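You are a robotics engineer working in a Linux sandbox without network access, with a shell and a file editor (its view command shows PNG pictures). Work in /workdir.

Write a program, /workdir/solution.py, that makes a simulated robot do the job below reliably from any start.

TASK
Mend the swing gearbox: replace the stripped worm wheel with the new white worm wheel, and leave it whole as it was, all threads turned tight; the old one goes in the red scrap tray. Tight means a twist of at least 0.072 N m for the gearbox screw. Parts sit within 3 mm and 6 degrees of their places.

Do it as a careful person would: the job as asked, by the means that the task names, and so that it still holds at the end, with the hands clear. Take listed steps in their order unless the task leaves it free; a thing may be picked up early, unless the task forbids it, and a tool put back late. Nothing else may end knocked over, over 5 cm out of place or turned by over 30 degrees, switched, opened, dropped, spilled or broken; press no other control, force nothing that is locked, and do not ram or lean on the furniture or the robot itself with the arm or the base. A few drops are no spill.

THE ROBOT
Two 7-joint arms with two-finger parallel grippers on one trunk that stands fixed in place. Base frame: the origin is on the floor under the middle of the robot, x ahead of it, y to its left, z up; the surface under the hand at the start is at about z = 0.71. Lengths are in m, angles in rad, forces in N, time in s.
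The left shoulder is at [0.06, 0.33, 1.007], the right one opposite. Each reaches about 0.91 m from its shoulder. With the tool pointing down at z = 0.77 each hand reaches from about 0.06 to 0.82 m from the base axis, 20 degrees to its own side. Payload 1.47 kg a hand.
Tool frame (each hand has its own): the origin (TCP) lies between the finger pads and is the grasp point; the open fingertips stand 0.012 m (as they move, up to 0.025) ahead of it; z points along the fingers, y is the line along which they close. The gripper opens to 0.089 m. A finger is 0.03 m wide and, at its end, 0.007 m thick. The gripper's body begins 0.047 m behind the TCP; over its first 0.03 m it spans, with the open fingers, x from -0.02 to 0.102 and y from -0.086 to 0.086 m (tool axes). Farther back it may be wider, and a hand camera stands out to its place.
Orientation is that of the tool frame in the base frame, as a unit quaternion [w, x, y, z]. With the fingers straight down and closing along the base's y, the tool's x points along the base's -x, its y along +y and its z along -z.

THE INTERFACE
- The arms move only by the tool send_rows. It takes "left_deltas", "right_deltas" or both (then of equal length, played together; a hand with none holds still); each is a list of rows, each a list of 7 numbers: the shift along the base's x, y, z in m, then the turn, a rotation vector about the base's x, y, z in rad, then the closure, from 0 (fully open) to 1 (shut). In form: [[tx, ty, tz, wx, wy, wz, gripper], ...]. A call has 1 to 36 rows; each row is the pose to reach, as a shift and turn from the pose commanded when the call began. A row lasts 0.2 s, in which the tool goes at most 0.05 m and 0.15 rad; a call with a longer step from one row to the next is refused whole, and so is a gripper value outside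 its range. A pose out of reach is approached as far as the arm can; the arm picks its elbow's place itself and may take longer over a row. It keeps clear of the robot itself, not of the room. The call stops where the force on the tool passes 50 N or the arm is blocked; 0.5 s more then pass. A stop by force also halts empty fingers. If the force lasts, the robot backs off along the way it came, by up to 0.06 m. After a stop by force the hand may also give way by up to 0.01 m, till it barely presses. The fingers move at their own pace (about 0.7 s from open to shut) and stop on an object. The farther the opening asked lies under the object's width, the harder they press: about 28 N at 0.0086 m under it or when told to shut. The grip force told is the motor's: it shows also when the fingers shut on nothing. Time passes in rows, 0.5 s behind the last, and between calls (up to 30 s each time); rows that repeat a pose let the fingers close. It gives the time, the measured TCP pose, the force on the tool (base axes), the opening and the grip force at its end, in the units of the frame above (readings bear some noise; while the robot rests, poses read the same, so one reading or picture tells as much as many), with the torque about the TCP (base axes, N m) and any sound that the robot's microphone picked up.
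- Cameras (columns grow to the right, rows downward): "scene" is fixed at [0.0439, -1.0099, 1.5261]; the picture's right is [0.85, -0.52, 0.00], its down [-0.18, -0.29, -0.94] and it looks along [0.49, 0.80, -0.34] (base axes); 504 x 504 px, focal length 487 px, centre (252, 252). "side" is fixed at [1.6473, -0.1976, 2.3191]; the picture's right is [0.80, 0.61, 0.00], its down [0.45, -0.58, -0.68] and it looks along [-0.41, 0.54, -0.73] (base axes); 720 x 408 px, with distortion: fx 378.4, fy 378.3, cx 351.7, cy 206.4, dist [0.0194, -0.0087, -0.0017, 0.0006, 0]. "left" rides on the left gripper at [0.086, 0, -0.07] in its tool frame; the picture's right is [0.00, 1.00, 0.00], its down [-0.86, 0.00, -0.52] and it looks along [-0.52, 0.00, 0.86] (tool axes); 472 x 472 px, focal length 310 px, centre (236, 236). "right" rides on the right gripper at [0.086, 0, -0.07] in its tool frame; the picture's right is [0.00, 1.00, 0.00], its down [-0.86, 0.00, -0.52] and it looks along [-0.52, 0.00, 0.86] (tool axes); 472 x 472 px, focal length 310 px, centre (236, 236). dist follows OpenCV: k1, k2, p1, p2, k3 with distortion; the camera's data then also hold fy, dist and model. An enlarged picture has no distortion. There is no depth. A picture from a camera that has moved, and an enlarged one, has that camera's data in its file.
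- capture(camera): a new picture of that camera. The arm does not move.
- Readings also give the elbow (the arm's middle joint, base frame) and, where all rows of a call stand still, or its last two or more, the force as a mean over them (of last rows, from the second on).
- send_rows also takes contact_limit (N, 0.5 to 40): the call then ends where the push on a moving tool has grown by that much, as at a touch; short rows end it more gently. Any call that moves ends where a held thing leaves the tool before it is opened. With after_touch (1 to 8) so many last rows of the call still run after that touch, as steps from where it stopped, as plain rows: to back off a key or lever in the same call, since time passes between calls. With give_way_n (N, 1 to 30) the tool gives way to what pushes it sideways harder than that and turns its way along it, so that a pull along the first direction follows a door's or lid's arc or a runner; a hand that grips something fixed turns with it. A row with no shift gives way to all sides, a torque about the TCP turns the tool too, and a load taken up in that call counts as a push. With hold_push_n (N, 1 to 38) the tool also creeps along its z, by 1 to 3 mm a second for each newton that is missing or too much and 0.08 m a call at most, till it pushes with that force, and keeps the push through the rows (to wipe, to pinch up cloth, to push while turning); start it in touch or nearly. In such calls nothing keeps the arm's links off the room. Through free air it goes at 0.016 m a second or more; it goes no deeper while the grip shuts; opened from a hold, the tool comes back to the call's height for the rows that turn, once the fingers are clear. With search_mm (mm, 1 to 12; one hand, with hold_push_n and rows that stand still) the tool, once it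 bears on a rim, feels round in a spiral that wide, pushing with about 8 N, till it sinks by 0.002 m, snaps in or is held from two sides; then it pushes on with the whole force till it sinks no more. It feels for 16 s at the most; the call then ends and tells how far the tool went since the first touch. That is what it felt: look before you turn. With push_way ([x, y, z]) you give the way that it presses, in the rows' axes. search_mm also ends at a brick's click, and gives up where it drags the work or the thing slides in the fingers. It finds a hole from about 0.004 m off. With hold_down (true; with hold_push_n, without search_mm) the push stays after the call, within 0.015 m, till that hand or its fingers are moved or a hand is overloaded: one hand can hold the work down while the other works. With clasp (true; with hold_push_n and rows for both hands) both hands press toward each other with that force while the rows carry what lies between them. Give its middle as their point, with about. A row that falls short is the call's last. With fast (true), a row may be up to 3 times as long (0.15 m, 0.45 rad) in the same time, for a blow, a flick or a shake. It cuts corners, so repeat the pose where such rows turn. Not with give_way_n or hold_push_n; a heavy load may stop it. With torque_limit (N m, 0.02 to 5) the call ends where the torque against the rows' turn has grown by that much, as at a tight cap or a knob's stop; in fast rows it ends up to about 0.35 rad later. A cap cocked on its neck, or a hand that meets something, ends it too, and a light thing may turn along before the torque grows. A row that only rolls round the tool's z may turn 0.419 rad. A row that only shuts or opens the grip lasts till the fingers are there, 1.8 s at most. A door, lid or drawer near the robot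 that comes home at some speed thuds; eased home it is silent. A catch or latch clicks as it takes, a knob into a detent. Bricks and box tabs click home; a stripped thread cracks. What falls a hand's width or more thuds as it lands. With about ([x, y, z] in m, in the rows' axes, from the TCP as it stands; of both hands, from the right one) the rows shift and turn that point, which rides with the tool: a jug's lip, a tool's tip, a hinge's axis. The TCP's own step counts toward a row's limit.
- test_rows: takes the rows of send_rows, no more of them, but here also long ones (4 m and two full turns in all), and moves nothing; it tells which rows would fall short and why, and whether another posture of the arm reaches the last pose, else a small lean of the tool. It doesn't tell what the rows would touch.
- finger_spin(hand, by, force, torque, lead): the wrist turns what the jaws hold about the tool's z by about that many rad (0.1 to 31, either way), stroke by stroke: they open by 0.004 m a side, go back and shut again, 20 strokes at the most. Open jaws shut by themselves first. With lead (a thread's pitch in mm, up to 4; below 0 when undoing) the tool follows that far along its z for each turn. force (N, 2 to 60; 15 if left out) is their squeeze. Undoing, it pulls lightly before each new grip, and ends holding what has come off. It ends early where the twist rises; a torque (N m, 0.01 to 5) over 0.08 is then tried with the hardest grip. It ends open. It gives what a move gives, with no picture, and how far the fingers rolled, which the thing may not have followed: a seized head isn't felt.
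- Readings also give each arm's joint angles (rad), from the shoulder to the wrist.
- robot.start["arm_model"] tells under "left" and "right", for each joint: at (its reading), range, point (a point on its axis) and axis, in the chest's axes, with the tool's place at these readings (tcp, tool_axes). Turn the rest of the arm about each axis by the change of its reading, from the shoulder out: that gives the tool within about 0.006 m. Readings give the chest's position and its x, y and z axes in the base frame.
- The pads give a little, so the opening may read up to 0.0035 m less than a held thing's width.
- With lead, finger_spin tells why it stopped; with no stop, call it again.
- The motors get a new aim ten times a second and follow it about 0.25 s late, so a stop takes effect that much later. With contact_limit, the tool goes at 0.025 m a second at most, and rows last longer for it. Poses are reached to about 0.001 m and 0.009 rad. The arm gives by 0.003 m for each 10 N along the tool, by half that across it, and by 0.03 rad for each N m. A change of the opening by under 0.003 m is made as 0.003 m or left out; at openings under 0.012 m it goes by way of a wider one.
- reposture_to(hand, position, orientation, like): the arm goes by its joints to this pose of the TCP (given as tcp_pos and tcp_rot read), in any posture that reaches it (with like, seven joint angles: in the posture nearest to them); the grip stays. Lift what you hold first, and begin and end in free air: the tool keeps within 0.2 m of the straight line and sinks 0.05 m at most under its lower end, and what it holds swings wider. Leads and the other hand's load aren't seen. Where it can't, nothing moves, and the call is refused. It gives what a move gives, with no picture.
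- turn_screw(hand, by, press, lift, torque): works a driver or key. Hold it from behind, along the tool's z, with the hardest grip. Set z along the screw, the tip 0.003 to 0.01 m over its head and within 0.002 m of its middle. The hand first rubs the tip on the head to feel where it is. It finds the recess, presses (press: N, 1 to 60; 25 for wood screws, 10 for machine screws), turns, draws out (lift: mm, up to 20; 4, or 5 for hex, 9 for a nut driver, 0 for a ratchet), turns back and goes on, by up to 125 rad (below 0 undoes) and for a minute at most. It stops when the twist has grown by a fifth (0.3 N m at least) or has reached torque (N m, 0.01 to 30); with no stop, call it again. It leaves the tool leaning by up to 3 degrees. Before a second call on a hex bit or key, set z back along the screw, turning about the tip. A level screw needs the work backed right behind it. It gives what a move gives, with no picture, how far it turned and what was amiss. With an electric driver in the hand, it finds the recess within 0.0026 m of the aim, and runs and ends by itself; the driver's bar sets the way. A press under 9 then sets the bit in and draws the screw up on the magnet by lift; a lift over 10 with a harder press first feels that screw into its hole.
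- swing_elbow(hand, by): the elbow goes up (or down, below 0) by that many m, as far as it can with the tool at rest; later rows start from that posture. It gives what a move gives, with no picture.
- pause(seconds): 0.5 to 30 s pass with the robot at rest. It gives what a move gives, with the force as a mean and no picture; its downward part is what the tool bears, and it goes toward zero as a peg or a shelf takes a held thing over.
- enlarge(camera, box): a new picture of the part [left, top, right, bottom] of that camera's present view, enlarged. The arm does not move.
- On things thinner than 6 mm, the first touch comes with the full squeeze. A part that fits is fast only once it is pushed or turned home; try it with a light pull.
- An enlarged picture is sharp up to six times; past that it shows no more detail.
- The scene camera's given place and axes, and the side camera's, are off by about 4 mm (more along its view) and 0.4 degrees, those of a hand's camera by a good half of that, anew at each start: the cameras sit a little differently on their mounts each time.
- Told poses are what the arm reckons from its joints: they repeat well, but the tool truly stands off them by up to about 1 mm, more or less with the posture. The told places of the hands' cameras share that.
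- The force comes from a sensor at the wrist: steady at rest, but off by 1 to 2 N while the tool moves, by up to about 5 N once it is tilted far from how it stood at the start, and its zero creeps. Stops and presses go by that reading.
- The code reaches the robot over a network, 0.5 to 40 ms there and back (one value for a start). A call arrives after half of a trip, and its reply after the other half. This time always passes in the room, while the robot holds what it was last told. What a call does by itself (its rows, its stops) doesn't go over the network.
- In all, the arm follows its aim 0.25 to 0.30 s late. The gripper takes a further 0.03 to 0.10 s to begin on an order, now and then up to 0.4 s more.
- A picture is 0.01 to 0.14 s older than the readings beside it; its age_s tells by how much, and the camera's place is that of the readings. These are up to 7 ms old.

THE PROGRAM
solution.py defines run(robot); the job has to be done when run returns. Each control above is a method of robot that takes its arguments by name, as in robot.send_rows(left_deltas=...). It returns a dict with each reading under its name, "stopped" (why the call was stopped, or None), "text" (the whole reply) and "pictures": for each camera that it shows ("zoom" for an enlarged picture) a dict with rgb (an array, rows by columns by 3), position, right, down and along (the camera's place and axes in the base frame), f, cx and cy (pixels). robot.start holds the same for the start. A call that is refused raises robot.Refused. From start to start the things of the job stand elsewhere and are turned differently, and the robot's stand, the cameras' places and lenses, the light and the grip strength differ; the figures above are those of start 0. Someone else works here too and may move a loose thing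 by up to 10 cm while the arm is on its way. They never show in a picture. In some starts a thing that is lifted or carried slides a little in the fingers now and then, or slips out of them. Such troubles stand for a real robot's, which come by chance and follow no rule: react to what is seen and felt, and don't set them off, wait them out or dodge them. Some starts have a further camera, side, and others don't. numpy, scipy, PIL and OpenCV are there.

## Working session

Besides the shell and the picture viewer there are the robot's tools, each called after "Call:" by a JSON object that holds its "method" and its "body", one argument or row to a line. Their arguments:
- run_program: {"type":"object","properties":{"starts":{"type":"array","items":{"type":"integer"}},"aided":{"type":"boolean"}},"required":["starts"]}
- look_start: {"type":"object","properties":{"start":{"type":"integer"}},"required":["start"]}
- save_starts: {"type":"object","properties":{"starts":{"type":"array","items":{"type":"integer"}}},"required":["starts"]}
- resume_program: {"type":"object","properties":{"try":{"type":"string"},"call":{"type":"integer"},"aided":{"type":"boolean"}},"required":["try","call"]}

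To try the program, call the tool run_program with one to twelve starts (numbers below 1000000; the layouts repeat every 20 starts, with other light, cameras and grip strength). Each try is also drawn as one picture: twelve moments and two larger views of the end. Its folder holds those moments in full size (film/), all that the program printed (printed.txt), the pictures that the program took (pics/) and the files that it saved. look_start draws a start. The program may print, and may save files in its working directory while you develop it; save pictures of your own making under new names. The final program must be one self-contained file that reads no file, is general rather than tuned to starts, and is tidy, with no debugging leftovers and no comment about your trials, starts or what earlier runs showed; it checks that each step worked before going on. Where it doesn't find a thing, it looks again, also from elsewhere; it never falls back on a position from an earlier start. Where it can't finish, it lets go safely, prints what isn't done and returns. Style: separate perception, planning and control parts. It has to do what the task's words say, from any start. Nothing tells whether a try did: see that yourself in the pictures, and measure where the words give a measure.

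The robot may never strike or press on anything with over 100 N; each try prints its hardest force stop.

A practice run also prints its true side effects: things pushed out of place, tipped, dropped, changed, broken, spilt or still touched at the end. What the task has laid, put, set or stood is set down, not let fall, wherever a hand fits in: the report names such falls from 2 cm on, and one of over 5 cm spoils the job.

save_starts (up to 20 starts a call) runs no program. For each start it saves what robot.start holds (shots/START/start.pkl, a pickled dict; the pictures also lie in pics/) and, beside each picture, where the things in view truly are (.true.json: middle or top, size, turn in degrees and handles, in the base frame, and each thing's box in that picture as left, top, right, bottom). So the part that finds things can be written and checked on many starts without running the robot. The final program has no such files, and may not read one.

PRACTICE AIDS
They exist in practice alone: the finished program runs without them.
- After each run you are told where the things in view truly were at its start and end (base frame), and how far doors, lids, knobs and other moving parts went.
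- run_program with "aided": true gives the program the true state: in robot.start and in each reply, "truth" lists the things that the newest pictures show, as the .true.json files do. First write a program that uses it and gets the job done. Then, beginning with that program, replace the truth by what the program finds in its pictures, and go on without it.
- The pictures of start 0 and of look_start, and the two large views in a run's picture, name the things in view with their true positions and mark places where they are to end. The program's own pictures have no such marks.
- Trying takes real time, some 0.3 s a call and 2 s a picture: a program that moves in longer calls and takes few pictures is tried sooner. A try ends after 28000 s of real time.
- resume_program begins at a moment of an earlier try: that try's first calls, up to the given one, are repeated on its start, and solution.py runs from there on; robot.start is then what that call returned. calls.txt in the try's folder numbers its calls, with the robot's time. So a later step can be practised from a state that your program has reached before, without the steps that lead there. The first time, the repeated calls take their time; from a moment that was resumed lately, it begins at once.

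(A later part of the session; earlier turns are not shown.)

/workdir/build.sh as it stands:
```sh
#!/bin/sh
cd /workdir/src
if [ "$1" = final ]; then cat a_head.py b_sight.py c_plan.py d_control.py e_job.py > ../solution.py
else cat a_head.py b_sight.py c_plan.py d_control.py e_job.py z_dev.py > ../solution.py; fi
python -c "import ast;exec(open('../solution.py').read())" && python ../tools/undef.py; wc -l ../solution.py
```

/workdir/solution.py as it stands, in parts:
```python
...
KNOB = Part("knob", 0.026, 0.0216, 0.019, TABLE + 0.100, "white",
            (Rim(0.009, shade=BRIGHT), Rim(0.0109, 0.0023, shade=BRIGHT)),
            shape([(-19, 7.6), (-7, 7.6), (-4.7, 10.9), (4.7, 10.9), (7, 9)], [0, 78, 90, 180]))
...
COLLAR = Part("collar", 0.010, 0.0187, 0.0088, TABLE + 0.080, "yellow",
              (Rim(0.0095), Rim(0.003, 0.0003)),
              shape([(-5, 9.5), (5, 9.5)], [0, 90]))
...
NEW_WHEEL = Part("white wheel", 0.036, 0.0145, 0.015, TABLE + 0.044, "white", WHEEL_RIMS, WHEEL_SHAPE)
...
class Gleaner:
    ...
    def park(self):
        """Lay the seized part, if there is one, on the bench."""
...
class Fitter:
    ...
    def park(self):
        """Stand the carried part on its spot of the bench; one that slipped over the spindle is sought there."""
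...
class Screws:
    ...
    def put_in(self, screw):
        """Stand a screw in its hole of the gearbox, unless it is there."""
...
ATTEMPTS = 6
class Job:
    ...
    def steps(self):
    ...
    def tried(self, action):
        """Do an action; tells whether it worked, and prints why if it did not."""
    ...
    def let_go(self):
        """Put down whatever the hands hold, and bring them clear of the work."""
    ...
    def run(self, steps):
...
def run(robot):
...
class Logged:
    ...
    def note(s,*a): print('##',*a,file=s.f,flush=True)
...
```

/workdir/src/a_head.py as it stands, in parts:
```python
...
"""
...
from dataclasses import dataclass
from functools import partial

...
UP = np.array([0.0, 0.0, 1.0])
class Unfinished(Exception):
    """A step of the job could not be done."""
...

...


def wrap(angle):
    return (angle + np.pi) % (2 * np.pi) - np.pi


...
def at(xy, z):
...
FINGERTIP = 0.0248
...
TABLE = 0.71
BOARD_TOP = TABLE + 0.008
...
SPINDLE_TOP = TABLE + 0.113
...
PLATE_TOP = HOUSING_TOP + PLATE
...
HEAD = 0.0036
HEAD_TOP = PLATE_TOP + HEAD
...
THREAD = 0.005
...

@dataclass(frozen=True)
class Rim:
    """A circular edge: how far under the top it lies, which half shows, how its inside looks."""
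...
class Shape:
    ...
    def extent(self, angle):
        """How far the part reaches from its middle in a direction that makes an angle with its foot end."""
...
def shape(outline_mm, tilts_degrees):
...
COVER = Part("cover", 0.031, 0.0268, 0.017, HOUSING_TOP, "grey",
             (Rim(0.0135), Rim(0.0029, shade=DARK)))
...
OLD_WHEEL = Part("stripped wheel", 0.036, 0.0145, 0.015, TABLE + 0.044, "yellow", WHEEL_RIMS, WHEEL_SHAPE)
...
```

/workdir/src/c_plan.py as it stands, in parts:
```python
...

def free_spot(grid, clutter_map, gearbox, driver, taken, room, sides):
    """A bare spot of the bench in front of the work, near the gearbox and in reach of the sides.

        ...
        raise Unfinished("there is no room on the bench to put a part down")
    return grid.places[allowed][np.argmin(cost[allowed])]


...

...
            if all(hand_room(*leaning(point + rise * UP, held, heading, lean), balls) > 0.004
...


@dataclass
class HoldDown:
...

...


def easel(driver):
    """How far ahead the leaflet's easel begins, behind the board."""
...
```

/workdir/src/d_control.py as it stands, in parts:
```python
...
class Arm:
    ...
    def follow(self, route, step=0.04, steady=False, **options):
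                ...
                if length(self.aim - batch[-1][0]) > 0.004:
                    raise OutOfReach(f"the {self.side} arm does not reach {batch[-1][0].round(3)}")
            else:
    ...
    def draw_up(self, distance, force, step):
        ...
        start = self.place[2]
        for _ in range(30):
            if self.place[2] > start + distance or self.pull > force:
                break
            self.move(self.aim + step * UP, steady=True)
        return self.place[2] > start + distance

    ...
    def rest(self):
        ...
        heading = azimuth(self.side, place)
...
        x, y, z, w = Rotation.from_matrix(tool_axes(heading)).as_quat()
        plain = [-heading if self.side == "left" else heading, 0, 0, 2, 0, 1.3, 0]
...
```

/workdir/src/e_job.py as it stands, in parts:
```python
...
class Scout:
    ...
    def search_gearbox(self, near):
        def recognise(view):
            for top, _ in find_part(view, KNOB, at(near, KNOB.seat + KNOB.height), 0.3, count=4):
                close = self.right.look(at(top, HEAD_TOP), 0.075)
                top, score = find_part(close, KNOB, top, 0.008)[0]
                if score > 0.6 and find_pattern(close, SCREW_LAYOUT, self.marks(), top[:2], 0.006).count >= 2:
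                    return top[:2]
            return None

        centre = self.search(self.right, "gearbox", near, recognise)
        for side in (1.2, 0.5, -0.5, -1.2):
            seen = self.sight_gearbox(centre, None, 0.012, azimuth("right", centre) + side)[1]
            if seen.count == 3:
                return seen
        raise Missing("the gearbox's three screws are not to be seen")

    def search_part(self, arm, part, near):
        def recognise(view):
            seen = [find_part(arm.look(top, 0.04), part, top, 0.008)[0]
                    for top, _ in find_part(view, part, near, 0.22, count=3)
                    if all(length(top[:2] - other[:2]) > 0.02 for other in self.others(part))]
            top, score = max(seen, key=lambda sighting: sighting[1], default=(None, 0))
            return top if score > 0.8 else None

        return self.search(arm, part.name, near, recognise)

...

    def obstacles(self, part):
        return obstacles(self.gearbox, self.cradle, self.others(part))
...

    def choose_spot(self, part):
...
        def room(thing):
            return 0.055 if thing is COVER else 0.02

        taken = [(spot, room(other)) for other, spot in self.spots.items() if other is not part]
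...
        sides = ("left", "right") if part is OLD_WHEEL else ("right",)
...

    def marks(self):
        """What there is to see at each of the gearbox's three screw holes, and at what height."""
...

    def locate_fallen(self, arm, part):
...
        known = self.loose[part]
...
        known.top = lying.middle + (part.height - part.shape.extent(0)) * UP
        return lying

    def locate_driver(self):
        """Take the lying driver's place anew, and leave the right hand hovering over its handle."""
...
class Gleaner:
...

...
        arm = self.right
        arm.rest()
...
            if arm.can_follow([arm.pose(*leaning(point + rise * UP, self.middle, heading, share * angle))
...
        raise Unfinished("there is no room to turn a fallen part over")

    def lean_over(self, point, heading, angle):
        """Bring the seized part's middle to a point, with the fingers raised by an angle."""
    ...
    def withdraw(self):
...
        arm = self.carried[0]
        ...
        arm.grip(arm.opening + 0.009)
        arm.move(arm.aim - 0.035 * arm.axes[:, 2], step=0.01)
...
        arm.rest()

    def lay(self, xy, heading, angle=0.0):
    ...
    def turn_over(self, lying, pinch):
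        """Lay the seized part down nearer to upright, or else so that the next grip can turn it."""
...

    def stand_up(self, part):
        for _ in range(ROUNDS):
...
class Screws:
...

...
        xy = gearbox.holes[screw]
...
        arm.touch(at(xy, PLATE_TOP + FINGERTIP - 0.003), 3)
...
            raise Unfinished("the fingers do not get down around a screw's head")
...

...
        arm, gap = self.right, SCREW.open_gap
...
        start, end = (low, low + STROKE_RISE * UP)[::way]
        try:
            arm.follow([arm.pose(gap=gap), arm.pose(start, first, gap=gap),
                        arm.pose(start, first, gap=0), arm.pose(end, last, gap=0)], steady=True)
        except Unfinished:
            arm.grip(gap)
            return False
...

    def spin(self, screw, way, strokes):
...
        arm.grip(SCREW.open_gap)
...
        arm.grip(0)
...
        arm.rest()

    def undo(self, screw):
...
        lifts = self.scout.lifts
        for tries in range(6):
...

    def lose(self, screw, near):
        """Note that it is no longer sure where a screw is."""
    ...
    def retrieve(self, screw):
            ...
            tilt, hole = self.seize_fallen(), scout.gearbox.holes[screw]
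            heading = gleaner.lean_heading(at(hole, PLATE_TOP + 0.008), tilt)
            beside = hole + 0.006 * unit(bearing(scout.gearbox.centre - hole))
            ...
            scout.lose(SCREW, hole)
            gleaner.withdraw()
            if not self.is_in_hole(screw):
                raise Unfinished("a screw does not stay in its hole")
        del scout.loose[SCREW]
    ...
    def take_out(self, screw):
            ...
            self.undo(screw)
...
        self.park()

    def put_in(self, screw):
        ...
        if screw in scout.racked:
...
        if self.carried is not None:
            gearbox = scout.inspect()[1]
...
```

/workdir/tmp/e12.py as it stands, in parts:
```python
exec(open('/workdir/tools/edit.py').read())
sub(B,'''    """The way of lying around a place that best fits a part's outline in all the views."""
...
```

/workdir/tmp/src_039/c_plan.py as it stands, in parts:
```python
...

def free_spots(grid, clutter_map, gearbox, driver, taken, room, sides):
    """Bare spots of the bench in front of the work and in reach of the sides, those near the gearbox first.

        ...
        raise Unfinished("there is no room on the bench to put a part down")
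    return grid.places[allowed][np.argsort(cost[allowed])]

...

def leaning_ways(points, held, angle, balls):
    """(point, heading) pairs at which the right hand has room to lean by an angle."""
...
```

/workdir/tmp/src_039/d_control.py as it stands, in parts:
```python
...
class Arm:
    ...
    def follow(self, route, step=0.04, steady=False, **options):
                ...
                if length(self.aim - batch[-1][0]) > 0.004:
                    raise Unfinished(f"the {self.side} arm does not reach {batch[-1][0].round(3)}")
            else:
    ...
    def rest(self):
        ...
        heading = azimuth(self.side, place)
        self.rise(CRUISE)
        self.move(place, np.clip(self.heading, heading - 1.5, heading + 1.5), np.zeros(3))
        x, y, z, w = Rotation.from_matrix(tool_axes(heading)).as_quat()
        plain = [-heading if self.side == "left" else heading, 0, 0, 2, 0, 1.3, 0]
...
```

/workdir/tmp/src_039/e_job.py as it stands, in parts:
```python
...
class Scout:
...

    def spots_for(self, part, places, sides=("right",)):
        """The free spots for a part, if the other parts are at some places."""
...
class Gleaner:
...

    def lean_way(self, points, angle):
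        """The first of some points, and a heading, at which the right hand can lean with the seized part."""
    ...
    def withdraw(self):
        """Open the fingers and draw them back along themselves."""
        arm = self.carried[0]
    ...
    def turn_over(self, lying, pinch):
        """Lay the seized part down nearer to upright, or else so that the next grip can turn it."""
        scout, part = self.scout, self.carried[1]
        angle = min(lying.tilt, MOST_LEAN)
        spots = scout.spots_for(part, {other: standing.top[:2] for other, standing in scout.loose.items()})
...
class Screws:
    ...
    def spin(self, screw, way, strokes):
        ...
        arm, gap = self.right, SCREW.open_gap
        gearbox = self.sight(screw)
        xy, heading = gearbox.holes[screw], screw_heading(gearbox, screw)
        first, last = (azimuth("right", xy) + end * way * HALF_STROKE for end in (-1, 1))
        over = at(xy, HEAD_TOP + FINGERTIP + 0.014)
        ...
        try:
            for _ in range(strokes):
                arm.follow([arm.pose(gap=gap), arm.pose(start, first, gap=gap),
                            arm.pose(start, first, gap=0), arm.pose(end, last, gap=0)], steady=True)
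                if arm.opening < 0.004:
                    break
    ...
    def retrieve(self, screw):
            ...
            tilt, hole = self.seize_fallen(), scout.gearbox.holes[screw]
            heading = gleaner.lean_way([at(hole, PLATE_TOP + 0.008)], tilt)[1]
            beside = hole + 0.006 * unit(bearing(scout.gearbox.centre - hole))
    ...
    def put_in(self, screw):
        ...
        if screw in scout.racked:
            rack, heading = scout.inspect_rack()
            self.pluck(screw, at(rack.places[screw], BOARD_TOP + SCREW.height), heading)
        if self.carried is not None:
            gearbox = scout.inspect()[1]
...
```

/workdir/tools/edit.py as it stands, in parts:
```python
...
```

```bash
cd /workdir && cp -r src tmp/src_039 && cat > tmp/e13.py <<'E'
exec(open('/workdir/tools/edit.py').read())
# ---- head
sub(A,'''def wrap(angle):''','''class OutOfReach(Unfinished):
    """The arm, in the posture that it has, does not get to a pose."""


def wrap(angle):''')
# ---- control
sub(D,'''raise Unfinished(f"the {self.side} arm does not reach''','''raise OutOfReach(f"the {self.side} arm does not reach''')
sub(D,'''        for _ in range(30):
            self.move(self.aim + step * UP, steady=True)
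            if self.place[2] > start + distance or self.pull > force:
                break
''','''        for _ in range(30):
            if self.place[2] > start + distance or self.pull > force:
                break
            self.move(self.aim + step * UP, steady=True)
''')
sub(D,'''        self.rise(CRUISE)
        self.move(place, np.clip(self.heading, heading - 1.5, heading + 1.5), np.zeros(3))
''','''        with suppress(OutOfReach):
            self.move(at(self.aim, max(CRUISE, self.aim[2])), lean=np.zeros(3))
            self.move(place, np.clip(self.heading, heading - 1.5, heading + 1.5))
''')
sub(A,'from dataclasses import dataclass\n','from contextlib import suppress\nfrom dataclasses import dataclass\n')
# ---- plan
span(C,'def leaning_ways(','@dataclass\nclass HoldDown','''def leaning_headings(point, held, angle, balls):
    """The headings at which the right hand has room to lean over a point by an angle, the handiest first."""
    return [heading for heading in azimuth("right", point) + np.array([1.1, 0.8, 1.4, 0.5, 1.8, 0, -0.5, -1.0])
            if all(hand_room(*leaning(point + rise * UP, held, heading, lean), balls) > 0.004
                   for rise, lean in ((0, angle), (0.03, angle / 2), (0.03, 0)))]


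''')
sub(C,'''def easel(driver):''','''def turning_place(driver):
    """A place of the bench in front of the board, beside which the right wrist can hang over the edge."""
    return driver.butt + [0.17, -0.11] @ board_axes(driver)


def easel(driver):''')
# ---- scout
span(J,'''        def recognise(view):
            places = [place for place in find_oddments''','''    def obstacles(self, part):''','''        def recognise(view):
            places = [place for place in find_oddments(view, part, near, 0.28, count=30) if is_new(view, place)]
            leads = [self.make_out([arm.look(place, 0.035)], part, place) for place in places[:8]]
            leads = sorted(filter(None, leads), key=lambda lead: -lead.score)[:3]
            return next(filter(None, (self.examine(arm, part, lead.middle) for lead in leads)), None)

        return self.search(arm, part.name, near, recognise)

    def examine(self, arm, part, near):
        """Look from close by how a part lies around a place; None if it is not there.

        Only the right camera is calibrated well enough for its views from two sides to be joined.
        """
        near, views = at(near, TABLE + part.shape.width / 2), []
        for heading in azimuth(arm.side, near) + np.array([-1.0, 1.2] if arm is self.right else [-1.0]):
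            arm.travel(inspection_place(arm.side, near[:2], heading, near[2] + 0.03), heading, gap=0)
            views.append(arm.look(near, 0.04))
        return self.make_out(views, part, near)

    def make_out(self, views, part, near):
        lying = find_lying(views, part, near, 0.016, floors_at(near[:2], self.gearbox, self.cradle))
        return lying if lying.score > 0.7 else None

''')
span(J,'''    def locate_fallen(self, arm, part):''','''    def locate_driver(self):''','''    def locate_fallen(self, arm, part):
        """How a part lies; it is searched for if it is not where it was."""
        known = self.loose[part]
        lying = self.examine(arm, part, known.top) or self.search_fallen(arm, part, known.top)
        known.top = lying.middle + (part.height - part.shape.extent(0)) * UP
        return lying

''')
span(J,'''    def spots_for(self''','''    def marks(self):''','''    def choose_spot(self, part):
        """Choose where on the bench a part is put down; the left hand has to reach the stripped wheel."""
        def room(thing):
            return 0.055 if thing is COVER else 0.02

        taken = [(spot, room(other)) for other, spot in self.spots.items() if other is not part]
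        taken += [(spot, 0.04) for spot in (*self.blocked, turning_place(self.cradle))]
        sides = ("left", "right") if part is OLD_WHEEL else ("right",)
        self.spots[part] = free_spot(*self.bench, self.gearbox, self.cradle, taken, room(part), sides)

''')
sub(C,'def free_spots(','def free_spot(')
sub(C,'"""Bare spots of the bench in front of the work and in reach of the sides, those near the gearbox first.','"""A bare spot of the bench in front of the work, near the gearbox and in reach of the sides.')
sub(C,'return grid.places[allowed][np.argsort(cost[allowed])]','return grid.places[allowed][np.argmin(cost[allowed])]')
# ---- gleaner
span(J,'''    def lean_way(self''','''    def lean_over(self''','''    def lean_heading(self, point, angle):
        """A heading at which the right hand, coming from its rest, can lean over a point with the seized part."""
        arm = self.right
        arm.rest()
        for heading in leaning_headings(point, self.middle, angle, self.scout.obstacles(self.carried[1])):
            if arm.can_follow([arm.pose(*leaning(point + rise * UP, self.middle, heading, share * angle))
                               for rise, share in ((0.16, 0), (0.04, 0), (0.04, 1), (0, 1), (0.06, 1), (0.06, 0))]):
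                return heading
        raise Unfinished("there is no room to turn a fallen part over")

''')
sub(J,'''        """Open the fingers and draw them back along themselves."""''','''        """Open the fingers, draw them back along themselves, and bring them upright above the part."""''')
sub(J,'''        arm.move(arm.aim - 0.035 * arm.axes[:, 2], step=0.01)
        arm.rise(CRUISE)
''','''        arm.move(arm.aim - 0.035 * arm.axes[:, 2], step=0.01)
        arm.rise(arm.aim[2] + 0.05)
        arm.rest()
''')
span(J,'''        scout, part = self.scout, self.carried[1]
        angle = min(lying.tilt, MOST_LEAN)''','''    def stand_up(self''','''        xy, angle = turning_place(self.scout.cradle), min(lying.tilt, MOST_LEAN) * (pinch.twist == 0)
        self.lay(xy, self.lean_heading(at(xy, TABLE + 0.01), angle) + pinch.twist, angle)

''')
sub(J,'''gleaner.lean_way([at(hole, PLATE_TOP + 0.008)], tilt)[1]''','''gleaner.lean_heading(at(hole, PLATE_TOP + 0.008), tilt)''')
sub(J,'''            gleaner.withdraw()
            self.right.rest()
''','''            gleaner.withdraw()
''')
# ---- screws
span(J,'''    def spin(self, screw, way, strokes):''','''    def lose(self, screw, near):''','''    def close_in(self, screw):
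        """Bring the open fingers down around a screw's head till they touch the cover; returns their place."""
        arm, gearbox = self.right, self.sight(screw)
        xy = gearbox.holes[screw]
        arm.travel(at(xy, HEAD_TOP + FINGERTIP + 0.014), screw_heading(gearbox, screw),
                   SPINDLE_TOP + FINGERTIP + 0.015, SCREW.open_gap)
        arm.touch(at(xy, PLATE_TOP + FINGERTIP - 0.003), 3)
        if abs(arm.place[2] - FINGERTIP - PLATE_TOP) > 0.0025:
            raise Unfinished("the fingers do not get down around a screw's head")
        return at(xy, arm.place[2])

    def stroke(self, low, way):
        """Turn a screw by one stroke of the wrist, up (way 1) or down (-1); tells whether the fingers hold it."""
        arm, gap = self.right, SCREW.open_gap
        first, last = (azimuth("right", low) + end * way * HALF_STROKE for end in (-1, 1))
        start, end = (low, low + STROKE_RISE * UP)[::way]
        try:
            arm.follow([arm.pose(gap=gap), arm.pose(start, first, gap=gap),
                        arm.pose(start, first, gap=0), arm.pose(end, last, gap=0)], steady=True)
        except Unfinished:
            arm.grip(gap)
            return False
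        return arm.laden

    def spin(self, screw, way, strokes):
        """Turn a screw in its thread by some strokes, and feel how high it then stands."""
        arm, lifts = self.right, self.scout.lifts
        plate = self.close_in(screw)
        arm.move(plate + 0.0006 * UP, steady=True)
        all(self.stroke(plate + 0.0006 * UP, way) for _ in range(strokes))
        arm.grip(SCREW.open_gap)
        arm.rise(HEAD_TOP + FINGERTIP + 0.014)
        arm.grip(0)
        arm.touch(plate + lifts[screw] * (way > 0) * UP, 2)
        lifts[screw] = float(np.clip(arm.place[2] - plate[2] - 0.003, 0, THREAD))
        arm.rest()

    def undo(self, screw):
        """Turn a screw up to the last turns of its thread; the driver starts one that the fingers cannot."""
        lifts = self.scout.lifts
        for tries in range(6):
            before = lifts[screw]
            if before > THREAD / 2:
                return
            self.spin(screw, 1, int((THREAD - 0.0012 - before) / STROKE_RISE))
            if tries >= 2 and lifts[screw] < before + 0.0005:
                self.driver.fetch()
                self.driver.loosen(screw)
                self.driver.put_down()
        raise Unfinished("a screw does not come loose")

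    def draw_out(self, screw):
        """Turn an undone screw on, with a light pull after each stroke, till it comes away in the fingers."""
        arm = self.right
        low = self.close_in(screw) + (HEAD + THREAD - SCREW.depth) * UP
        self.lose(screw, low)
        arm.move(low, steady=True)
        for _ in range(9):
            if self.stroke(low, 1) and arm.draw_up(0.004, 2.5, 0.0007):
                del self.scout.loose[SCREW]
                self.carried, arm.hang = screw, SCREW.hang
                return
        arm.grip(SCREW.open_gap)
        raise Unfinished("a screw does not come out of its hole")

    def pluck(self, screw):
        """Take a screw out of the rack by its head."""
        arm = self.right
        rack, heading = self.scout.inspect_rack()
        top = at(rack.places[screw], BOARD_TOP + SCREW.height)
        arm.travel(top + (FINGERTIP + 0.03) * UP, heading, gap=SCREW.open_gap)
        self.lose(screw, top)
        self.fitter.grasp(arm, SCREW, top, heading)
        del self.scout.loose[SCREW]
        self.carried = screw
        arm.rise(arm.aim[2] + 0.012, step=0.004)

''')
sub(J,'''            gearbox = self.sight(screw)
            self.pluck(screw, at(gearbox.holes[screw], HEAD_TOP + THREAD), screw_heading(gearbox, screw))
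''','''            self.draw_out(screw)
''')
sub(J,'''            rack, heading = scout.inspect_rack()
            self.pluck(screw, at(rack.places[screw], BOARD_TOP + SCREW.height), heading)
''','''            self.pluck(screw)
''')
E
python tmp/e13.py && ./build.sh
```

```text
undefined [] unused ['persistent_id', 'persistent_load']
2273 ../solution.py
```

```bash
cd /workdir && cat > tmp/e14.py <<'E'
exec(open('/workdir/tools/edit.py').read())
sub(D,'''            self.move(at(self.aim, max(CRUISE, self.aim[2])), lean=np.zeros(3))
            self.move(place, np.clip(self.heading, heading - 1.5, heading + 1.5))
''','''            self.rise(CRUISE)
            self.move(place, np.clip(self.heading, heading - 1.5, heading + 1.5), np.zeros(3))
''')
sub(J,'''        arm.rise(arm.aim[2] + 0.05)
        arm.rest()
''','''        arm.rise(arm.aim[2] + 0.05)
        arm.move(lean=np.zeros(3))
        arm.rest()
''')
sub(J,'''        all(self.stroke(plate + 0.0006 * UP, way) for _ in range(strokes))
''','''        for _ in range(strokes):
            if not self.stroke(plate + 0.0006 * UP, way):
                break
''')
sub(J,'''            if self.stroke(low, 1) and arm.draw_up(0.004, 2.5, 0.0007):
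''','''            if not self.stroke(low, 1):
                break
            if arm.draw_up(0.004, 2.5, 0.0007):
''')
E
python tmp/e14.py && cat > tmp/x7.py <<'E'
def experiment(job,robot):
    """Lean in free air at the corners of the range of turning places; print the postures."""
    job.left.rest(); arm=job.right
    for xy in ((0.35,-0.26),(0.35,-0.41),(0.50,-0.26),(0.46,-0.41)):
        for off in (0.5,0.8,1.1,1.4):
            arm.rest(); p=at(xy,TABLE+0.045); h=azimuth('right',p)+off; mid=np.array([-0.008,0,0.019])
            route=[arm.pose(*leaning(p+rise*UP,mid,h,share*MOST_LEAN)) for rise,share in ((0.16,0),(0.04,0),(0.04,1),(0,1),(0.06,1),(0.06,0))]
            ok=arm.can_follow(route)
            try:
                if ok:
                    arm.travel(route[1][0],h); arm.follow(route[2:4]); r=arm.reply
                    print(xy,off,np.round(r['right_joint angles'],1),np.round(r['right_elbow'],2),'leant' in r['text'])
                    arm.move(arm.aim-0.035*arm.axes[:,2]); arm.rise(arm.aim[2]+0.05); arm.move(lean=np.zeros(3))
                else: print(xy,off,'no')
            except Unfinished as e: print(xy,off,e)
    arm.rest(); print(robot.start['arm_model']['right'])
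    return True
E
./build.sh; cat tmp/x7.py >> solution.py
```

```text
undefined [] unused ['persistent_id', 'persistent_load']
2278 ../solution.py
```

Call:
{"method": "run_program", "body": {
  "starts": [1],
  "aided": true
}}

```text
start 1: the program ran to its end; ended at 238 s after 145 calls; force stops 0; side effects: none; picture: runs/040_start1/film.png
truly, at the start (base frame, m): pedestal fan motor middle [0.665, 0.045, 0.766], turned -90.0 degrees; white worm wheel middle [0.717, -0.14, 0.736], turned 73.0 degrees; black gearbox cover middle [0.665, -0.005, 0.788], turned -90.0 degrees; gearbox screw middle [0.634, -0.035, 0.773], turned -90.0 degrees; gearbox screw middle [0.696, -0.035, 0.773], turned -90.0 degrees; cream pull knob middle [0.665, -0.005, 0.823], turned -90.0 degrees; gear scrap top [0.676, 0.24, 0.714], turned -76.0 degrees; blue screwdriver middle [0.612, -0.187, 0.733], turned -88.0 degrees; gear board middle [0.66, -0.186, 0.721], turned -88.0 degrees; red scrap tray middle [0.676, 0.24, 0.722], turned -76.0 degrees
truly, at the end (base frame, m): pedestal fan motor middle [0.665, 0.045, 0.766], turned -90.0 degrees; white worm wheel middle [0.717, -0.14, 0.736], turned 73.0 degrees; black gearbox cover middle [0.665, -0.005, 0.788], turned -90.0 degrees; gearbox screw middle [0.634, -0.035, 0.773], turned -90.0 degrees; cream pull knob middle [0.665, -0.005, 0.823], turned -90.0 degrees; gear scrap top [0.676, 0.24, 0.714], turned -76.0 degrees
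(0.35, -0.26) 0.5 no
(0.35, -0.26) 0.8 [ 1.1 -1.  -2.   2.9  0.7  0.3 -2.7] [-0.02 -0.58  1.14] False
(0.35, -0.26) 1.1 [-0.4  0.4 -0.2  2.6  1.3  1.3 -3.1] [ 0.21 -0.4   1.26] False
(0.35, -0.26) 1.4 [ 0.   0.6 -0.5  2.4  1.1  1.5 -3.1] [ 0.25 -0.35  1.23] False
(0.35, -0.41) 0.5 [ 0.5 -1.4 -2.6  2.7 -2.5 -0.1 -0. ] [-0.19 -0.49  1.  ] False
(0.35, -0.41) 0.8 [ 0.5 -1.1 -2.1  3.   0.3  0.3 -2.4] [-0.16 -0.5   1.11] False
(0.35, -0.41) 1.1 [ 0.8 -0.9 -2.1  2.7  0.5  0.6 -2.5] [-0.08 -0.54  1.16] False
(0.35, -0.41) 1.4 [ 1.1 -0.8 -2.2  2.5  0.4  0.9 -2.5] [ 0.   -0.56  1.19] False
(0.5, -0.26) 0.5 [-0.2  0.4 -0.   2.7  2.2  1.2 -3.1] [ 0.22 -0.36  1.26] False
(0.5, -0.26) 0.8 [-0.4  0.5  0.1  2.5  1.8  1.1 -3. ] [ 0.22 -0.4   1.24] False
(0.5, -0.26) 1.1 [-0.4  0.6  0.1  2.3  1.4  1.2 -2.8] [ 0.25 -0.41  1.23] False
(0.5, -0.26) 1.4 [-0.4  0.7  0.   2.   1.1  1.4 -2.7] [ 0.27 -0.41  1.2 ] False
(0.46, -0.41) 0.5 [-0.3  0.4 -0.3  2.8  2.2  1.3 -3.1] [ 0.2  -0.4   1.26] False
(0.46, -0.41) 0.8 [-0.4  0.4 -0.3  2.6  1.8  1.3 -3. ] [ 0.21 -0.42  1.25] False
(0.46, -0.41) 1.1 [-0.5  0.5 -0.3  2.4  1.5  1.4 -2.9] [ 0.22 -0.43  1.23] False
(0.46, -0.41) 1.4 [-0.5  0.6 -0.3  2.1  1.2  1.5 -2.9] [ 0.25 -0.45  1.21] False
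{'at': [1.17932, -0.21555, -0.6648, 2.13227, -0.14347, 1.18543, -2.56197], 'range': [[-3.05433, 3.05433], [-2.02458, 2.05949], [-3.05433, 3.05433], [-0.05236, 3.15905], [-3.05433, 3.05433], [-1.65806, 3.10669], [-3.05433, 3.05433]], 'point': [[0.06, -0.33, 0.0], [0.06, -0.33, 0.0], [0.0361, -0.3879, 0.2862], [0.0814, -0.363, 0.2951], [0.377, -0.1825, 0.2367], [0.377, -0.1825, 0.2367], [0.4404, -0.141, 0.1396]], 'axis': [[0.0, 0.0, 1.0], [-0.9244, 0.3815, 0.0], [-0.0816, -0.1977, 0.9769], [-0.4975, 0.8574, 0.132], [0.7744, 0.5075, -0.3777], [-0.5483, 0.8363, -0.0004], [-0.0014, -0.0014, -1.0]], 'slides': [False, False, False, False, False, False, False], 'tcp': [0.4402, -0.1412, -0.0102], 'tool_axes': [[-1.0, -0.0007, 0.0014], [-0.0007, 1.0, -0.0014], [-0.0014, -0.0014, -1.0]]}
calls 145 cpu 1
```

```bash
cd /workdir && sed -i 's/np.array(\[1.1, 0.8, 1.4, 0.5, 1.8, 0, -0.5, -1.0\])/np.array([1.3, 1.0, 1.6, 0.7, 0.3, 0, -0.5, -1.0])/' src/c_plan.py && cat > tmp/x8.py <<'E'
NAMES={'knob':'cream pull knob','cover':'black gearbox cover','collar':'brass clutch collar','stripped wheel':'stripped worm wheel','white wheel':'white worm wheel','screw':'gearbox screw'}
def let_fall(job,xy,z):
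    arm=job.right; arm.travel(at(xy,z),nearest_heading('right',xy,arm.heading))
    arm.follow([arm.pose(at(xy+[0.02,0],z)),arm.pose(at(xy+[0.04,0],z),gap=0.06),arm.pose(at(xy+[0.05,0],z),gap=0.06)]); arm.grip(0)
def experiment(job,robot):
    attempt=lambda f: any(job.tried(f) or job.let_go() for _ in range(ATTEMPTS))
    job.run(job.steps()[:9])
    for part in (NEW_WHEEL,KNOB,COLLAR):
        if attempt(lambda: job.fitter.fetch(job.right,part)):
            let_fall(job,job.scout.spots[OLD_WHEEL]-[0.03,0],0.87); job.let_go()
            robot.note('DROPPED',part.name); n=robot.n
            ok=attempt(lambda: (job.fitter.fetch(job.right,part),job.fitter.park()))
            print(part.name,'recovered' if ok else 'LOST',n,robot.n,[(t['centre'],t['tilt']) for t in robot.truth if t['name']==NAMES[part.name]])
            if not ok: return True
    job.run(job.steps()[9:12])
    for k in (0,1,2):
        if attempt(lambda: job.screws.pluck(k)):
            let_fall(job,job.scout.spots[COVER]-[0.03,0],0.87); job.let_go(); n=robot.n
        ok=attempt(lambda: job.screws.put_in(k)); print('screw',k,ok,n,robot.n)
        if not ok: return True
    job.run(job.steps()[15:18])
    return True
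E
./build.sh; cat tmp/x8.py >> solution.py
```

```text
undefined [] unused ['persistent_id', 'persistent_load']
2278 ../solution.py
```

Call:
{"method": "run_program", "body": {
  "starts": [171,172,177,178,173,174],
  "aided": true
}}

```text
start 171: the program ran to its end; ended at 2209 s after 1452 calls; force stops 0; side effects: gear screw3 on the floor; picture: runs/041_start171/film.png
truly, at the start (base frame, m): pedestal fan motor middle [0.432, -0.104, 0.766], turned -136.0 degrees; white worm wheel middle [0.582, -0.361, 0.737], turned -90.0 degrees; black gearbox cover middle [0.396, -0.138, 0.788], turned -136.0 degrees; gearbox screw middle [0.396, -0.095, 0.773], turned -136.0 degrees; gearbox screw middle [0.353, -0.137, 0.773], turned -136.0 degrees; gearbox screw middle [0.396, -0.181, 0.773], turned -136.0 degrees; cream pull knob middle [0.396, -0.138, 0.823], turned -136.0 degrees; gear scrap top [0.514, 0.107, 0.714], turned -83.0 degrees; blue screwdriver middle [0.467, -0.34, 0.733], turned -90.0 degrees; gear board middle [0.515, -0.34, 0.721], turned -90.0 degrees; red scrap tray middle [0.514, 0.107, 0.722], turned -83.0 degrees; gearbox leaflet middle [0.706, -0.098, 0.844], turned -90.0 degrees
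truly, at the end (base frame, m): pedestal fan motor middle [0.43, -0.103, 0.766], turned -137.0 degrees; white worm wheel middle [0.394, -0.138, 0.772], turned 94.0 degrees; black gearbox cover middle [0.394, -0.138, 0.788], turned -137.0 degrees; cream pull knob middle [0.391, 0.146, 0.723], turned -106.0 degrees; stripped worm wheel middle [0.517, 0.11, 0.732], turned -125.0 degrees; gear scrap top [0.516, 0.11, 0.714], turned -84.0 degrees; blue screwdriver middle [0.467, -0.34, 0.733], turned -90.0 degrees; gear board middle [0.515, -0.34, 0.721], turned -90.0 degrees; wire spool middle [0.35, 0.794, 0.785], turned -90.0 degrees; copper wire middle [0.63, 0.333, 0.718]
truly, parts that move: red side cutters handle turns from 0 (shut) to 38 (open) degrees: -0 at the start, -0 to -0 on the way, -0 at the end
The gearbox is mended.
white wheel recovered 284 317 [([0.315, 0.15, 0.728], 0)]
call 356 experiment>fetch>pick_up>stand_up>seize>grip>stay[knob]: the fingers do not get at the fallen knob
call 402 experiment>fetch>pick_up>stand_up>turn_over>lay>lean_over>travel[knob]: what the right hand held has slipped from it
knob recovered 334 492 [([0.391, 0.146, 0.723], 0)]
collar recovered 509 559 [([0.367, -0.271, 0.715], 180)]
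The gearbox is mended.
call 667 experiment>put_in>retrieve>lean_heading>rest[collar]: it found no way there; nothing moved
call 708 experiment>put_in>retrieve>lean_over>travel[collar]: what the right hand held has slipped from it
screw 0 True 635 766
call 816 experiment>put_in>retrieve>seize_fallen>turn_over>lean_heading>rest[collar]: it found no way there; nothing moved
call 821 experiment>let_go>park>lay>lean_over>travel[screw]: what the right hand held has slipped from it
screw 1 True 784 901
call 951 experiment>put_in>retrieve>lean_heading>rest[collar]: it found no way there; nothing moved
call 991 experiment>put_in>retrieve>lean_over>travel[collar]: what the right hand held has slipped from it
call 1111 experiment>put_in>retrieve>seize_fallen>locate_fallen>search_fallen>search>recognise[screw]: the screw is not to be seen
call 1223 experiment>put_in>retrieve>seize_fallen>locate_fallen>search_fallen>search>recognise[screw]: the screw is not to be seen
call 1330 experiment>put_in>retrieve>seize_fallen>locate_fallen>search_fallen>search>recognise>examine>travel[screw]: the right arm does not reach [-0.063 -0.582  0.882]
call 1442 experiment>put_in>retrieve>seize_fallen>locate_fallen>search_fallen>search>recognise[screw]: the screw is not to be seen
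screw 2 False 919 1452
calls 1452 cpu 217

start 172: the program ran to its end; ended at 601 s after 373 calls; force stops 1, the hardest at 50 N; side effects: none; picture: runs/041_start172/film.png
truly, at the start (base frame, m): pedestal fan motor middle [0.61, -0.054, 0.766], turned -92.0 degrees; white worm wheel middle [0.667, -0.273, 0.736], turned 34.0 degrees; black gearbox cover middle [0.608, -0.104, 0.788], turned -93.0 degrees; gearbox screw middle [0.578, -0.073, 0.773], turned -92.0 degrees; gearbox screw middle [0.575, -0.133, 0.773], turned -92.0 degrees; gearbox screw middle [0.637, -0.136, 0.773], turned -92.0 degrees; cream pull knob middle [0.608, -0.104, 0.823], turned -92.0 degrees; gear scrap top [0.622, 0.143, 0.714], turned -85.0 degrees; blue screwdriver middle [0.562, -0.295, 0.733], turned -90.0 degrees; gear board middle [0.61, -0.296, 0.721], turned -90.0 degrees; red scrap tray middle [0.622, 0.143, 0.722], turned -85.0 degrees; gearbox leaflet middle [0.806, -0.048, 0.844], turned -90.0 degrees
truly, at the end (base frame, m): pedestal fan motor middle [0.61, -0.054, 0.766], turned -93.0 degrees; white worm wheel middle [0.594, -0.166, 0.722], turned 108.0 degrees; black gearbox cover middle [0.607, -0.104, 0.788], turned -93.0 degrees; gearbox screw middle [0.575, -0.133, 0.773], turned -93.0 degrees; cream pull knob middle [0.412, -0.167, 0.723], turned -92.0 degrees; gear scrap top [0.622, 0.143, 0.714], turned -85.0 degrees; blue screwdriver middle [0.562, -0.295, 0.733], turned -90.0 degrees; gear board middle [0.61, -0.296, 0.721], turned -90.0 degrees
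truly, parts that move: red side cutters handle turns from 0 (shut) to 38 (open) degrees: -0 at the start, -0 to -0 on the way, -0 at the end
call 107 experiment>take_out>park>insert>travel: what the right hand held has slipped from it
call 131 experiment>take_out>retrieve>seize_fallen>seize>grip>stay[screw]: the fingers do not get at the fallen screw
call 155 experiment>take_out>retrieve>seize_fallen>seize>grip>stay[screw]: the fingers do not get at the fallen screw
call 179 experiment>take_out>retrieve>seize_fallen>seize>grip>stay[screw]: the fingers do not get at the fallen screw
call 203 experiment>take_out>retrieve>seize_fallen>seize>grip>stay[screw]: the fingers do not get at the fallen screw
call 227 experiment>take_out>retrieve>seize_fallen>seize>grip>stay[screw]: the fingers do not get at the fallen screw
Not done: take out screw 1; take out screw 2; take out screw 3; lift off the cover; take out the collar; take out the stripped wheel and put it in the tray.
call 276 experiment>fetch>pick_up>stand_up>seize>grip>stay[white wheel]: the fingers do not get at the fallen white wheel
call 291 experiment>fetch>pick_up>stand_up>seize>travel[white wheel]: the right arm stopped in row 10 (right hand): the force on the tool passed its limit at 50 N (the readings are from after the stop); the commanded pose is now the measured one
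call 309 experiment>fetch>pick_up>stand_up>seize>grip>stay[white wheel]: the fingers do not get at the fallen white wheel
call 327 experiment>fetch>pick_up>stand_up>seize>grip>stay[white wheel]: the fingers do not get at the fallen white wheel
call 345 experiment>fetch>pick_up>stand_up>seize>grip>stay[white wheel]: the fingers do not get at the fallen white wheel
call 363 experiment>fetch>pick_up>stand_up>seize>grip>stay[white wheel]: the fingers do not get at the fallen white wheel
white wheel LOST 254 373 [([0.594, -0.166, 0.723], 108)]
calls 373 cpu 33

start 177: the program ran to its end; ended at 1420 s after 936 calls; force stops 0; side effects: gear knob on the floor; picture: runs/041_start177/film.png
truly, at the start (base frame, m): pedestal fan motor middle [0.395, 0.012, 0.766], turned -73.0 degrees; white worm wheel middle [0.595, -0.282, 0.736], turned 104.0 degrees; black gearbox cover middle [0.41, -0.036, 0.788], turned -73.0 degrees; gearbox screw middle [0.371, -0.016, 0.773], turned -73.0 degrees; gearbox screw middle [0.389, -0.074, 0.773], turned -73.0 degrees; gearbox screw middle [0.448, -0.055, 0.773], turned -73.0 degrees; cream pull knob middle [0.41, -0.036, 0.823], turned -73.0 degrees; gear scrap top [0.568, 0.103, 0.714], turned -83.0 degrees; blue screwdriver middle [0.517, -0.29, 0.733], turned -90.0 degrees; red scrap tray middle [0.568, 0.103, 0.722], turned -83.0 degrees; gear board middle [0.565, -0.29, 0.721], turned -90.0 degrees; gearbox leaflet middle [0.756, -0.048, 0.844], turned -90.0 degrees; copper wire middle [0.68, 0.383, 0.718]
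truly, at the end (base frame, m): pedestal fan motor middle [0.394, 0.011, 0.766], turned -73.0 degrees; white worm wheel middle [0.444, 0.187, 0.728], turned 179.0 degrees; brass clutch collar middle [0.513, -0.124, 0.715], turned -74.0 degrees; black gearbox cover middle [0.399, -0.187, 0.725], turned -73.0 degrees; cream pull knob middle [0.385, -0.128, 0.013], turned -136.0 degrees; gear scrap top [0.568, 0.103, 0.714], turned -83.0 degrees; blue screwdriver middle [0.517, -0.29, 0.733], turned -90.0 degrees; gear board middle [0.565, -0.29, 0.721], turned -90.0 degrees
truly, parts that move: red side cutters handle turns from 0 (shut) to 38 (open) degrees: -0 at the start, -0 to -0 on the way, -0 at the end
The gearbox is mended.
call 380 experiment>park>set_down>travel[white wheel]: what the right hand held has slipped from it
white wheel recovered 282 456 [([0.444, 0.187, 0.728], 0)]
call 611 experiment>fetch>pick_up>locate>search_part>search>recognise[knob]: the knob is not to be seen
call 621 experiment>let_go>rest[knob]: it found no way there; nothing moved
call 662 experiment>fetch>pick_up>locate>search_part>search>recognise[knob]: the knob is not to be seen
call 708 experiment>fetch>pick_up>locate>search_part>search>recognise[knob]: the knob is not to be seen
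call 754 experiment>fetch>pick_up>locate>search_part>search>recognise[knob]: the knob is not to be seen
call 880 experiment>fetch>pick_up>stand_up>locate_fallen>search_fallen>search>recognise>examine[knob]: the knob is not to be seen
call 926 experiment>fetch>pick_up>locate>search_part>search>recognise[knob]: the knob is not to be seen
knob LOST 473 936 [([0.385, -0.128, 0.013], 180)]
calls 936 cpu 115

start 178: the program ran to its end; ended at 2044 s after 1125 calls; force stops 3, the hardest at 144 N; side effects: none; picture: runs/041_start178/film.png
truly, at the start (base frame, m): pedestal fan motor middle [0.385, -0.004, 0.766], turned -136.0 degrees; white worm wheel middle [0.587, -0.253, 0.736], turned -60.0 degrees; black gearbox cover middle [0.349, -0.039, 0.788], turned -136.0 degrees; gearbox screw middle [0.349, 0.004, 0.773], turned -136.0 degrees; gearbox screw middle [0.349, -0.082, 0.773], turned -136.0 degrees; cream pull knob middle [0.349, -0.039, 0.823], turned -136.0 degrees; gear scrap top [0.519, 0.212, 0.714], turned -79.0 degrees; red scrap tray middle [0.519, 0.212, 0.722], turned -79.0 degrees; blue screwdriver middle [0.462, -0.246, 0.733], turned -88.0 degrees; gearbox leaflet middle [0.706, 0.002, 0.844], turned -90.0 degrees; gear board middle [0.51, -0.244, 0.721], turned -88.0 degrees; copper wire middle [0.63, 0.433, 0.718]; work cloth middle [0.878, 0.193, 0.711], its own corners [[0.597, 0.591, 0.712], [0.647, -0.223, 0.71], [1.125, -0.161, 0.71], [1.115, 0.575, 0.711]], 100% lying open
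truly, at the end (base frame, m): pedestal fan motor middle [0.384, -0.006, 0.766], turned -135.0 degrees; white worm wheel middle [0.349, -0.041, 0.772], turned 110.0 degrees; brass clutch collar middle [0.349, -0.041, 0.795], turned 53.0 degrees; black gearbox cover middle [0.348, -0.042, 0.788], turned -135.0 degrees; gearbox screw middle [0.348, 0.002, 0.773], turned 112.0 degrees; gearbox screw middle [0.305, -0.041, 0.773], turned 115.0 degrees; gearbox screw middle [0.349, -0.085, 0.773], turned -82.0 degrees; cream pull knob middle [0.497, -0.085, 0.723], turned 123.0 degrees; stripped worm wheel middle [0.518, 0.211, 0.732], turned -111.0 degrees; gear scrap top [0.519, 0.212, 0.714], turned -79.0 degrees; blue screwdriver middle [0.462, -0.245, 0.733], turned -88.0 degrees; gear board middle [0.51, -0.244, 0.721], turned -88.0 degrees; copper wire middle [0.63, 0.433, 0.718]; red scrap tray middle [0.519, 0.212, 0.722], turned -79.0 degrees
truly, parts that move: red side cutters handle turns from 0 (shut) to 38 (open) degrees: -0 at the start, -0 to -0 on the way, -0 at the end
The gearbox is mended.
white wheel recovered 322 410 [([0.371, 0.16, 0.728], 0)]
call 452 experiment>fetch>pick_up>stand_up>turn_over>lean_heading>rest[knob]: it found no way there; nothing moved
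knob recovered 427 538 [([0.497, -0.085, 0.723], 0)]
collar recovered 555 588 []
The gearbox is mended.
screw 0 True 666 738
call 785 experiment>put_in>retrieve>seize_fallen>seize>travel[screw]: the right arm stopped in row 9 (right hand): the force on the tool passed its limit at 144 N (the readings are from after the stop); the commanded pose is now the measured one
call 806 experiment>put_in>retrieve>seize_fallen>seize>travel[screw]: the right arm stopped in row 14 (right hand): the force on the tool passed its limit at 75 N (the readings are from after the stop); the commanded pose is now the measured one
call 827 experiment>put_in>retrieve>seize_fallen>seize>travel[screw]: the right arm stopped in row 14 (right hand): the force on the tool passed its limit at 66 N (the readings are from after the stop); the commanded pose is now the measured one
call 873 experiment>put_in>retrieve>seize_fallen>turn_over>lean_heading>rest[collar]: it found no way there; nothing moved
screw 1 True 756 966
screw 2 True 984 1056
The gearbox is mended.
calls 1125 cpu 82

start 173: the program ran to its end; ended at 1409 s after 794 calls; force stops 0; side effects: none; picture: runs/041_start173/film.png
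truly, at the start (base frame, m): pedestal fan motor middle [0.446, 0.047, 0.766], turned -75.0 degrees; white worm wheel middle [0.572, -0.187, 0.737], turned -165.0 degrees; black gearbox cover middle [0.459, -0.002, 0.788], turned -75.0 degrees; gearbox screw middle [0.421, 0.019, 0.773], turned -75.0 degrees; gearbox screw middle [0.437, -0.038, 0.773], turned -75.0 degrees; gearbox screw middle [0.497, -0.023, 0.773], turned -75.0 degrees; cream pull knob middle [0.459, -0.002, 0.823], turned -75.0 degrees; gear scrap top [0.515, 0.23, 0.714], turned -90.0 degrees; blue screwdriver middle [0.467, -0.19, 0.733], turned -90.0 degrees; red scrap tray middle [0.515, 0.23, 0.722], turned -90.0 degrees; gear board middle [0.515, -0.19, 0.721], turned -90.0 degrees; gearbox leaflet middle [0.706, 0.052, 0.844], turned -90.0 degrees; copper wire middle [0.63, 0.483, 0.718]
truly, at the end (base frame, m): pedestal fan motor middle [0.446, 0.047, 0.766], turned -76.0 degrees; white worm wheel middle [0.458, -0.002, 0.772], turned 22.0 degrees; black gearbox cover middle [0.458, -0.002, 0.788], turned -76.0 degrees; gearbox screw middle [0.425, -0.11, 0.713], turned -179.0 degrees; cream pull knob middle [0.25, -0.042, 0.723], turned -69.0 degrees; gear scrap top [0.515, 0.23, 0.714], turned -90.0 degrees; blue screwdriver middle [0.467, -0.19, 0.733], turned -90.0 degrees; red scrap tray middle [0.515, 0.23, 0.722], turned -90.0 degrees; gear board middle [0.515, -0.19, 0.721], turned -90.0 degrees; copper wire middle [0.63, 0.483, 0.718]
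truly, parts that move: red side cutters handle turns from 0 (shut) to 38 (open) degrees: -0 at the start, -0 to -0 on the way, -0 at the end
The gearbox is mended.
white wheel recovered 285 373 [([0.302, 0.145, 0.728], 0)]
knob recovered 390 423 [([0.25, -0.042, 0.723], 0)]
collar recovered 440 467 [([0.299, 0.07, 0.715], 180)]
The gearbox is mended.
screw 0 True 547 618
call 664 experiment>put_in>retrieve>seize_fallen>seize>grip>stay[screw]: the fingers do not get at the fallen screw
call 688 experiment>put_in>retrieve>seize_fallen>seize>grip>stay[screw]: the fingers do not get at the fallen screw
call 712 experiment>put_in>retrieve>seize_fallen>seize>grip>stay[screw]: the fingers do not get at the fallen screw
call 736 experiment>put_in>retrieve>seize_fallen>seize>grip>stay[screw]: the fingers do not get at the fallen screw
call 760 experiment>put_in>retrieve>seize_fallen>seize>grip>stay[screw]: the fingers do not get at the fallen screw
call 784 experiment>put_in>retrieve>seize_fallen>seize>grip>stay[screw]: the fingers do not get at the fallen screw
screw 1 False 636 794
calls 794 cpu 53

start 174: the program ran to its end; ended at 1486 s after 1099 calls; force stops 0; side effects: none; picture: runs/041_start174/film.png
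truly, at the start (base frame, m): pedestal fan motor middle [0.465, -0.094, 0.766], turned -92.0 degrees; white worm wheel middle [0.574, -0.318, 0.736], turned 109.0 degrees; black gearbox cover middle [0.464, -0.144, 0.788], turned -92.0 degrees; gearbox screw middle [0.434, -0.113, 0.773], turned -92.0 degrees; gearbox screw middle [0.432, -0.173, 0.773], turned -92.0 degrees; gearbox screw middle [0.494, -0.175, 0.773], turned -92.0 degrees; cream pull knob middle [0.464, -0.144, 0.823], turned -92.0 degrees; gear scrap top [0.515, 0.109, 0.714], turned -95.0 degrees; red scrap tray middle [0.515, 0.109, 0.722], turned -95.0 degrees; blue screwdriver middle [0.467, -0.34, 0.733], turned -90.0 degrees; gear board middle [0.515, -0.34, 0.721], turned -90.0 degrees; gearbox leaflet middle [0.706, -0.098, 0.844], turned -90.0 degrees; copper wire middle [0.63, 0.333, 0.718]
truly, at the end (base frame, m): pedestal fan motor middle [0.465, -0.094, 0.766], turned -92.0 degrees; white worm wheel middle [0.412, -0.217, 0.723], turned 133.0 degrees; black gearbox cover middle [0.463, -0.144, 0.788], turned -92.0 degrees; gearbox screw middle [0.353, -0.387, 0.717], turned 31.0 degrees; cream pull knob middle [0.353, 0.041, 0.723], turned -92.0 degrees; gear scrap top [0.515, 0.109, 0.714], turned -95.0 degrees; blue screwdriver middle [0.469, -0.34, 0.733], turned -90.0 degrees; gear board middle [0.517, -0.34, 0.721], turned -90.0 degrees; wire spool middle [0.35, 0.794, 0.785], turned -90.0 degrees
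truly, parts that move: red side cutters handle turns from 0 (shut) to 38 (open) degrees: -0 at the start, -0 to -0 on the way, -0 at the end
>rise: a screw does not go into its hole
call 192 experiment>let_go>park>insert>feel_in>rise: a screw does not go into its hole
call 237 experiment>let_go>park>insert>feel_in>rise: a screw does not go into its hole
call 288 experiment>take_out>park>insert>feel_in>rise: a screw does not go into its hole
call 335 experiment>let_go>park>insert>feel_in>rise: a screw does not go into its hole
call 380 experiment>let_go>park>insert>feel_in>rise: a screw does not go into its hole
call 431 experiment>take_out>park>insert>feel_in>rise: a screw does not go into its hole
call 478 experiment>let_go>park>insert>feel_in>rise: a screw does not go into its hole
call 523 experiment>let_go>park>insert>feel_in>rise: a screw does not go into its hole
call 574 experiment>take_out>park>insert>feel_in>rise: a screw does not go into its hole
call 621 experiment>let_go>park>insert>feel_in>rise: a screw does not go into its hole
call 666 experiment>let_go>park>insert>feel_in>rise: a screw does not go into its hole
call 717 experiment>take_out>park>insert>feel_in>rise: a screw does not go into its hole
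call 764 experiment>let_go>park>insert>feel_in>rise: a screw does not go into its hole
call 809 experiment>let_go>park>insert>feel_in>rise: a screw does not go into its hole
call 860 experiment>take_out>park>insert>feel_in>rise: a screw does not go into its hole
call 907 experiment>let_go>park>insert>feel_in>rise: a screw does not go into its hole
call 952 experiment>let_go>park>insert>feel_in>rise: a screw does not go into its hole
Not done: take out screw 1; take out screw 2; take out screw 3; lift off the cover; take out the collar; take out the stripped wheel and put it in the tray.
call 999 experiment>fetch>pick_up>stand_up>seize>grip>stay[white wheel]: the fingers do not get at the fallen white wheel
call 1017 experiment>fetch>pick_up>stand_up>seize>grip>stay[white wheel]: the fingers do not get at the fallen white wheel
call 1035 experiment>fetch>pick_up>stand_up>seize>grip>stay[white wheel]: the fingers do not get at the fallen white wheel
call 1053 experiment>fetch>pick_up>stand_up>seize>grip>stay[white wheel]: the fingers do not get at the fallen white wheel
call 1071 experiment>fetch>pick_up>stand_up>seize>grip>stay[white wheel]: the fingers do not get at the fallen white wheel
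call 1089 experiment>fetch>pick_up>stand_up>seize>grip>stay[white wheel]: the fingers do not get at the fallen white wheel
white wheel LOST 977 1099 [([0.412, -0.217, 0.723], 108)]
calls 1099 cpu 19
```

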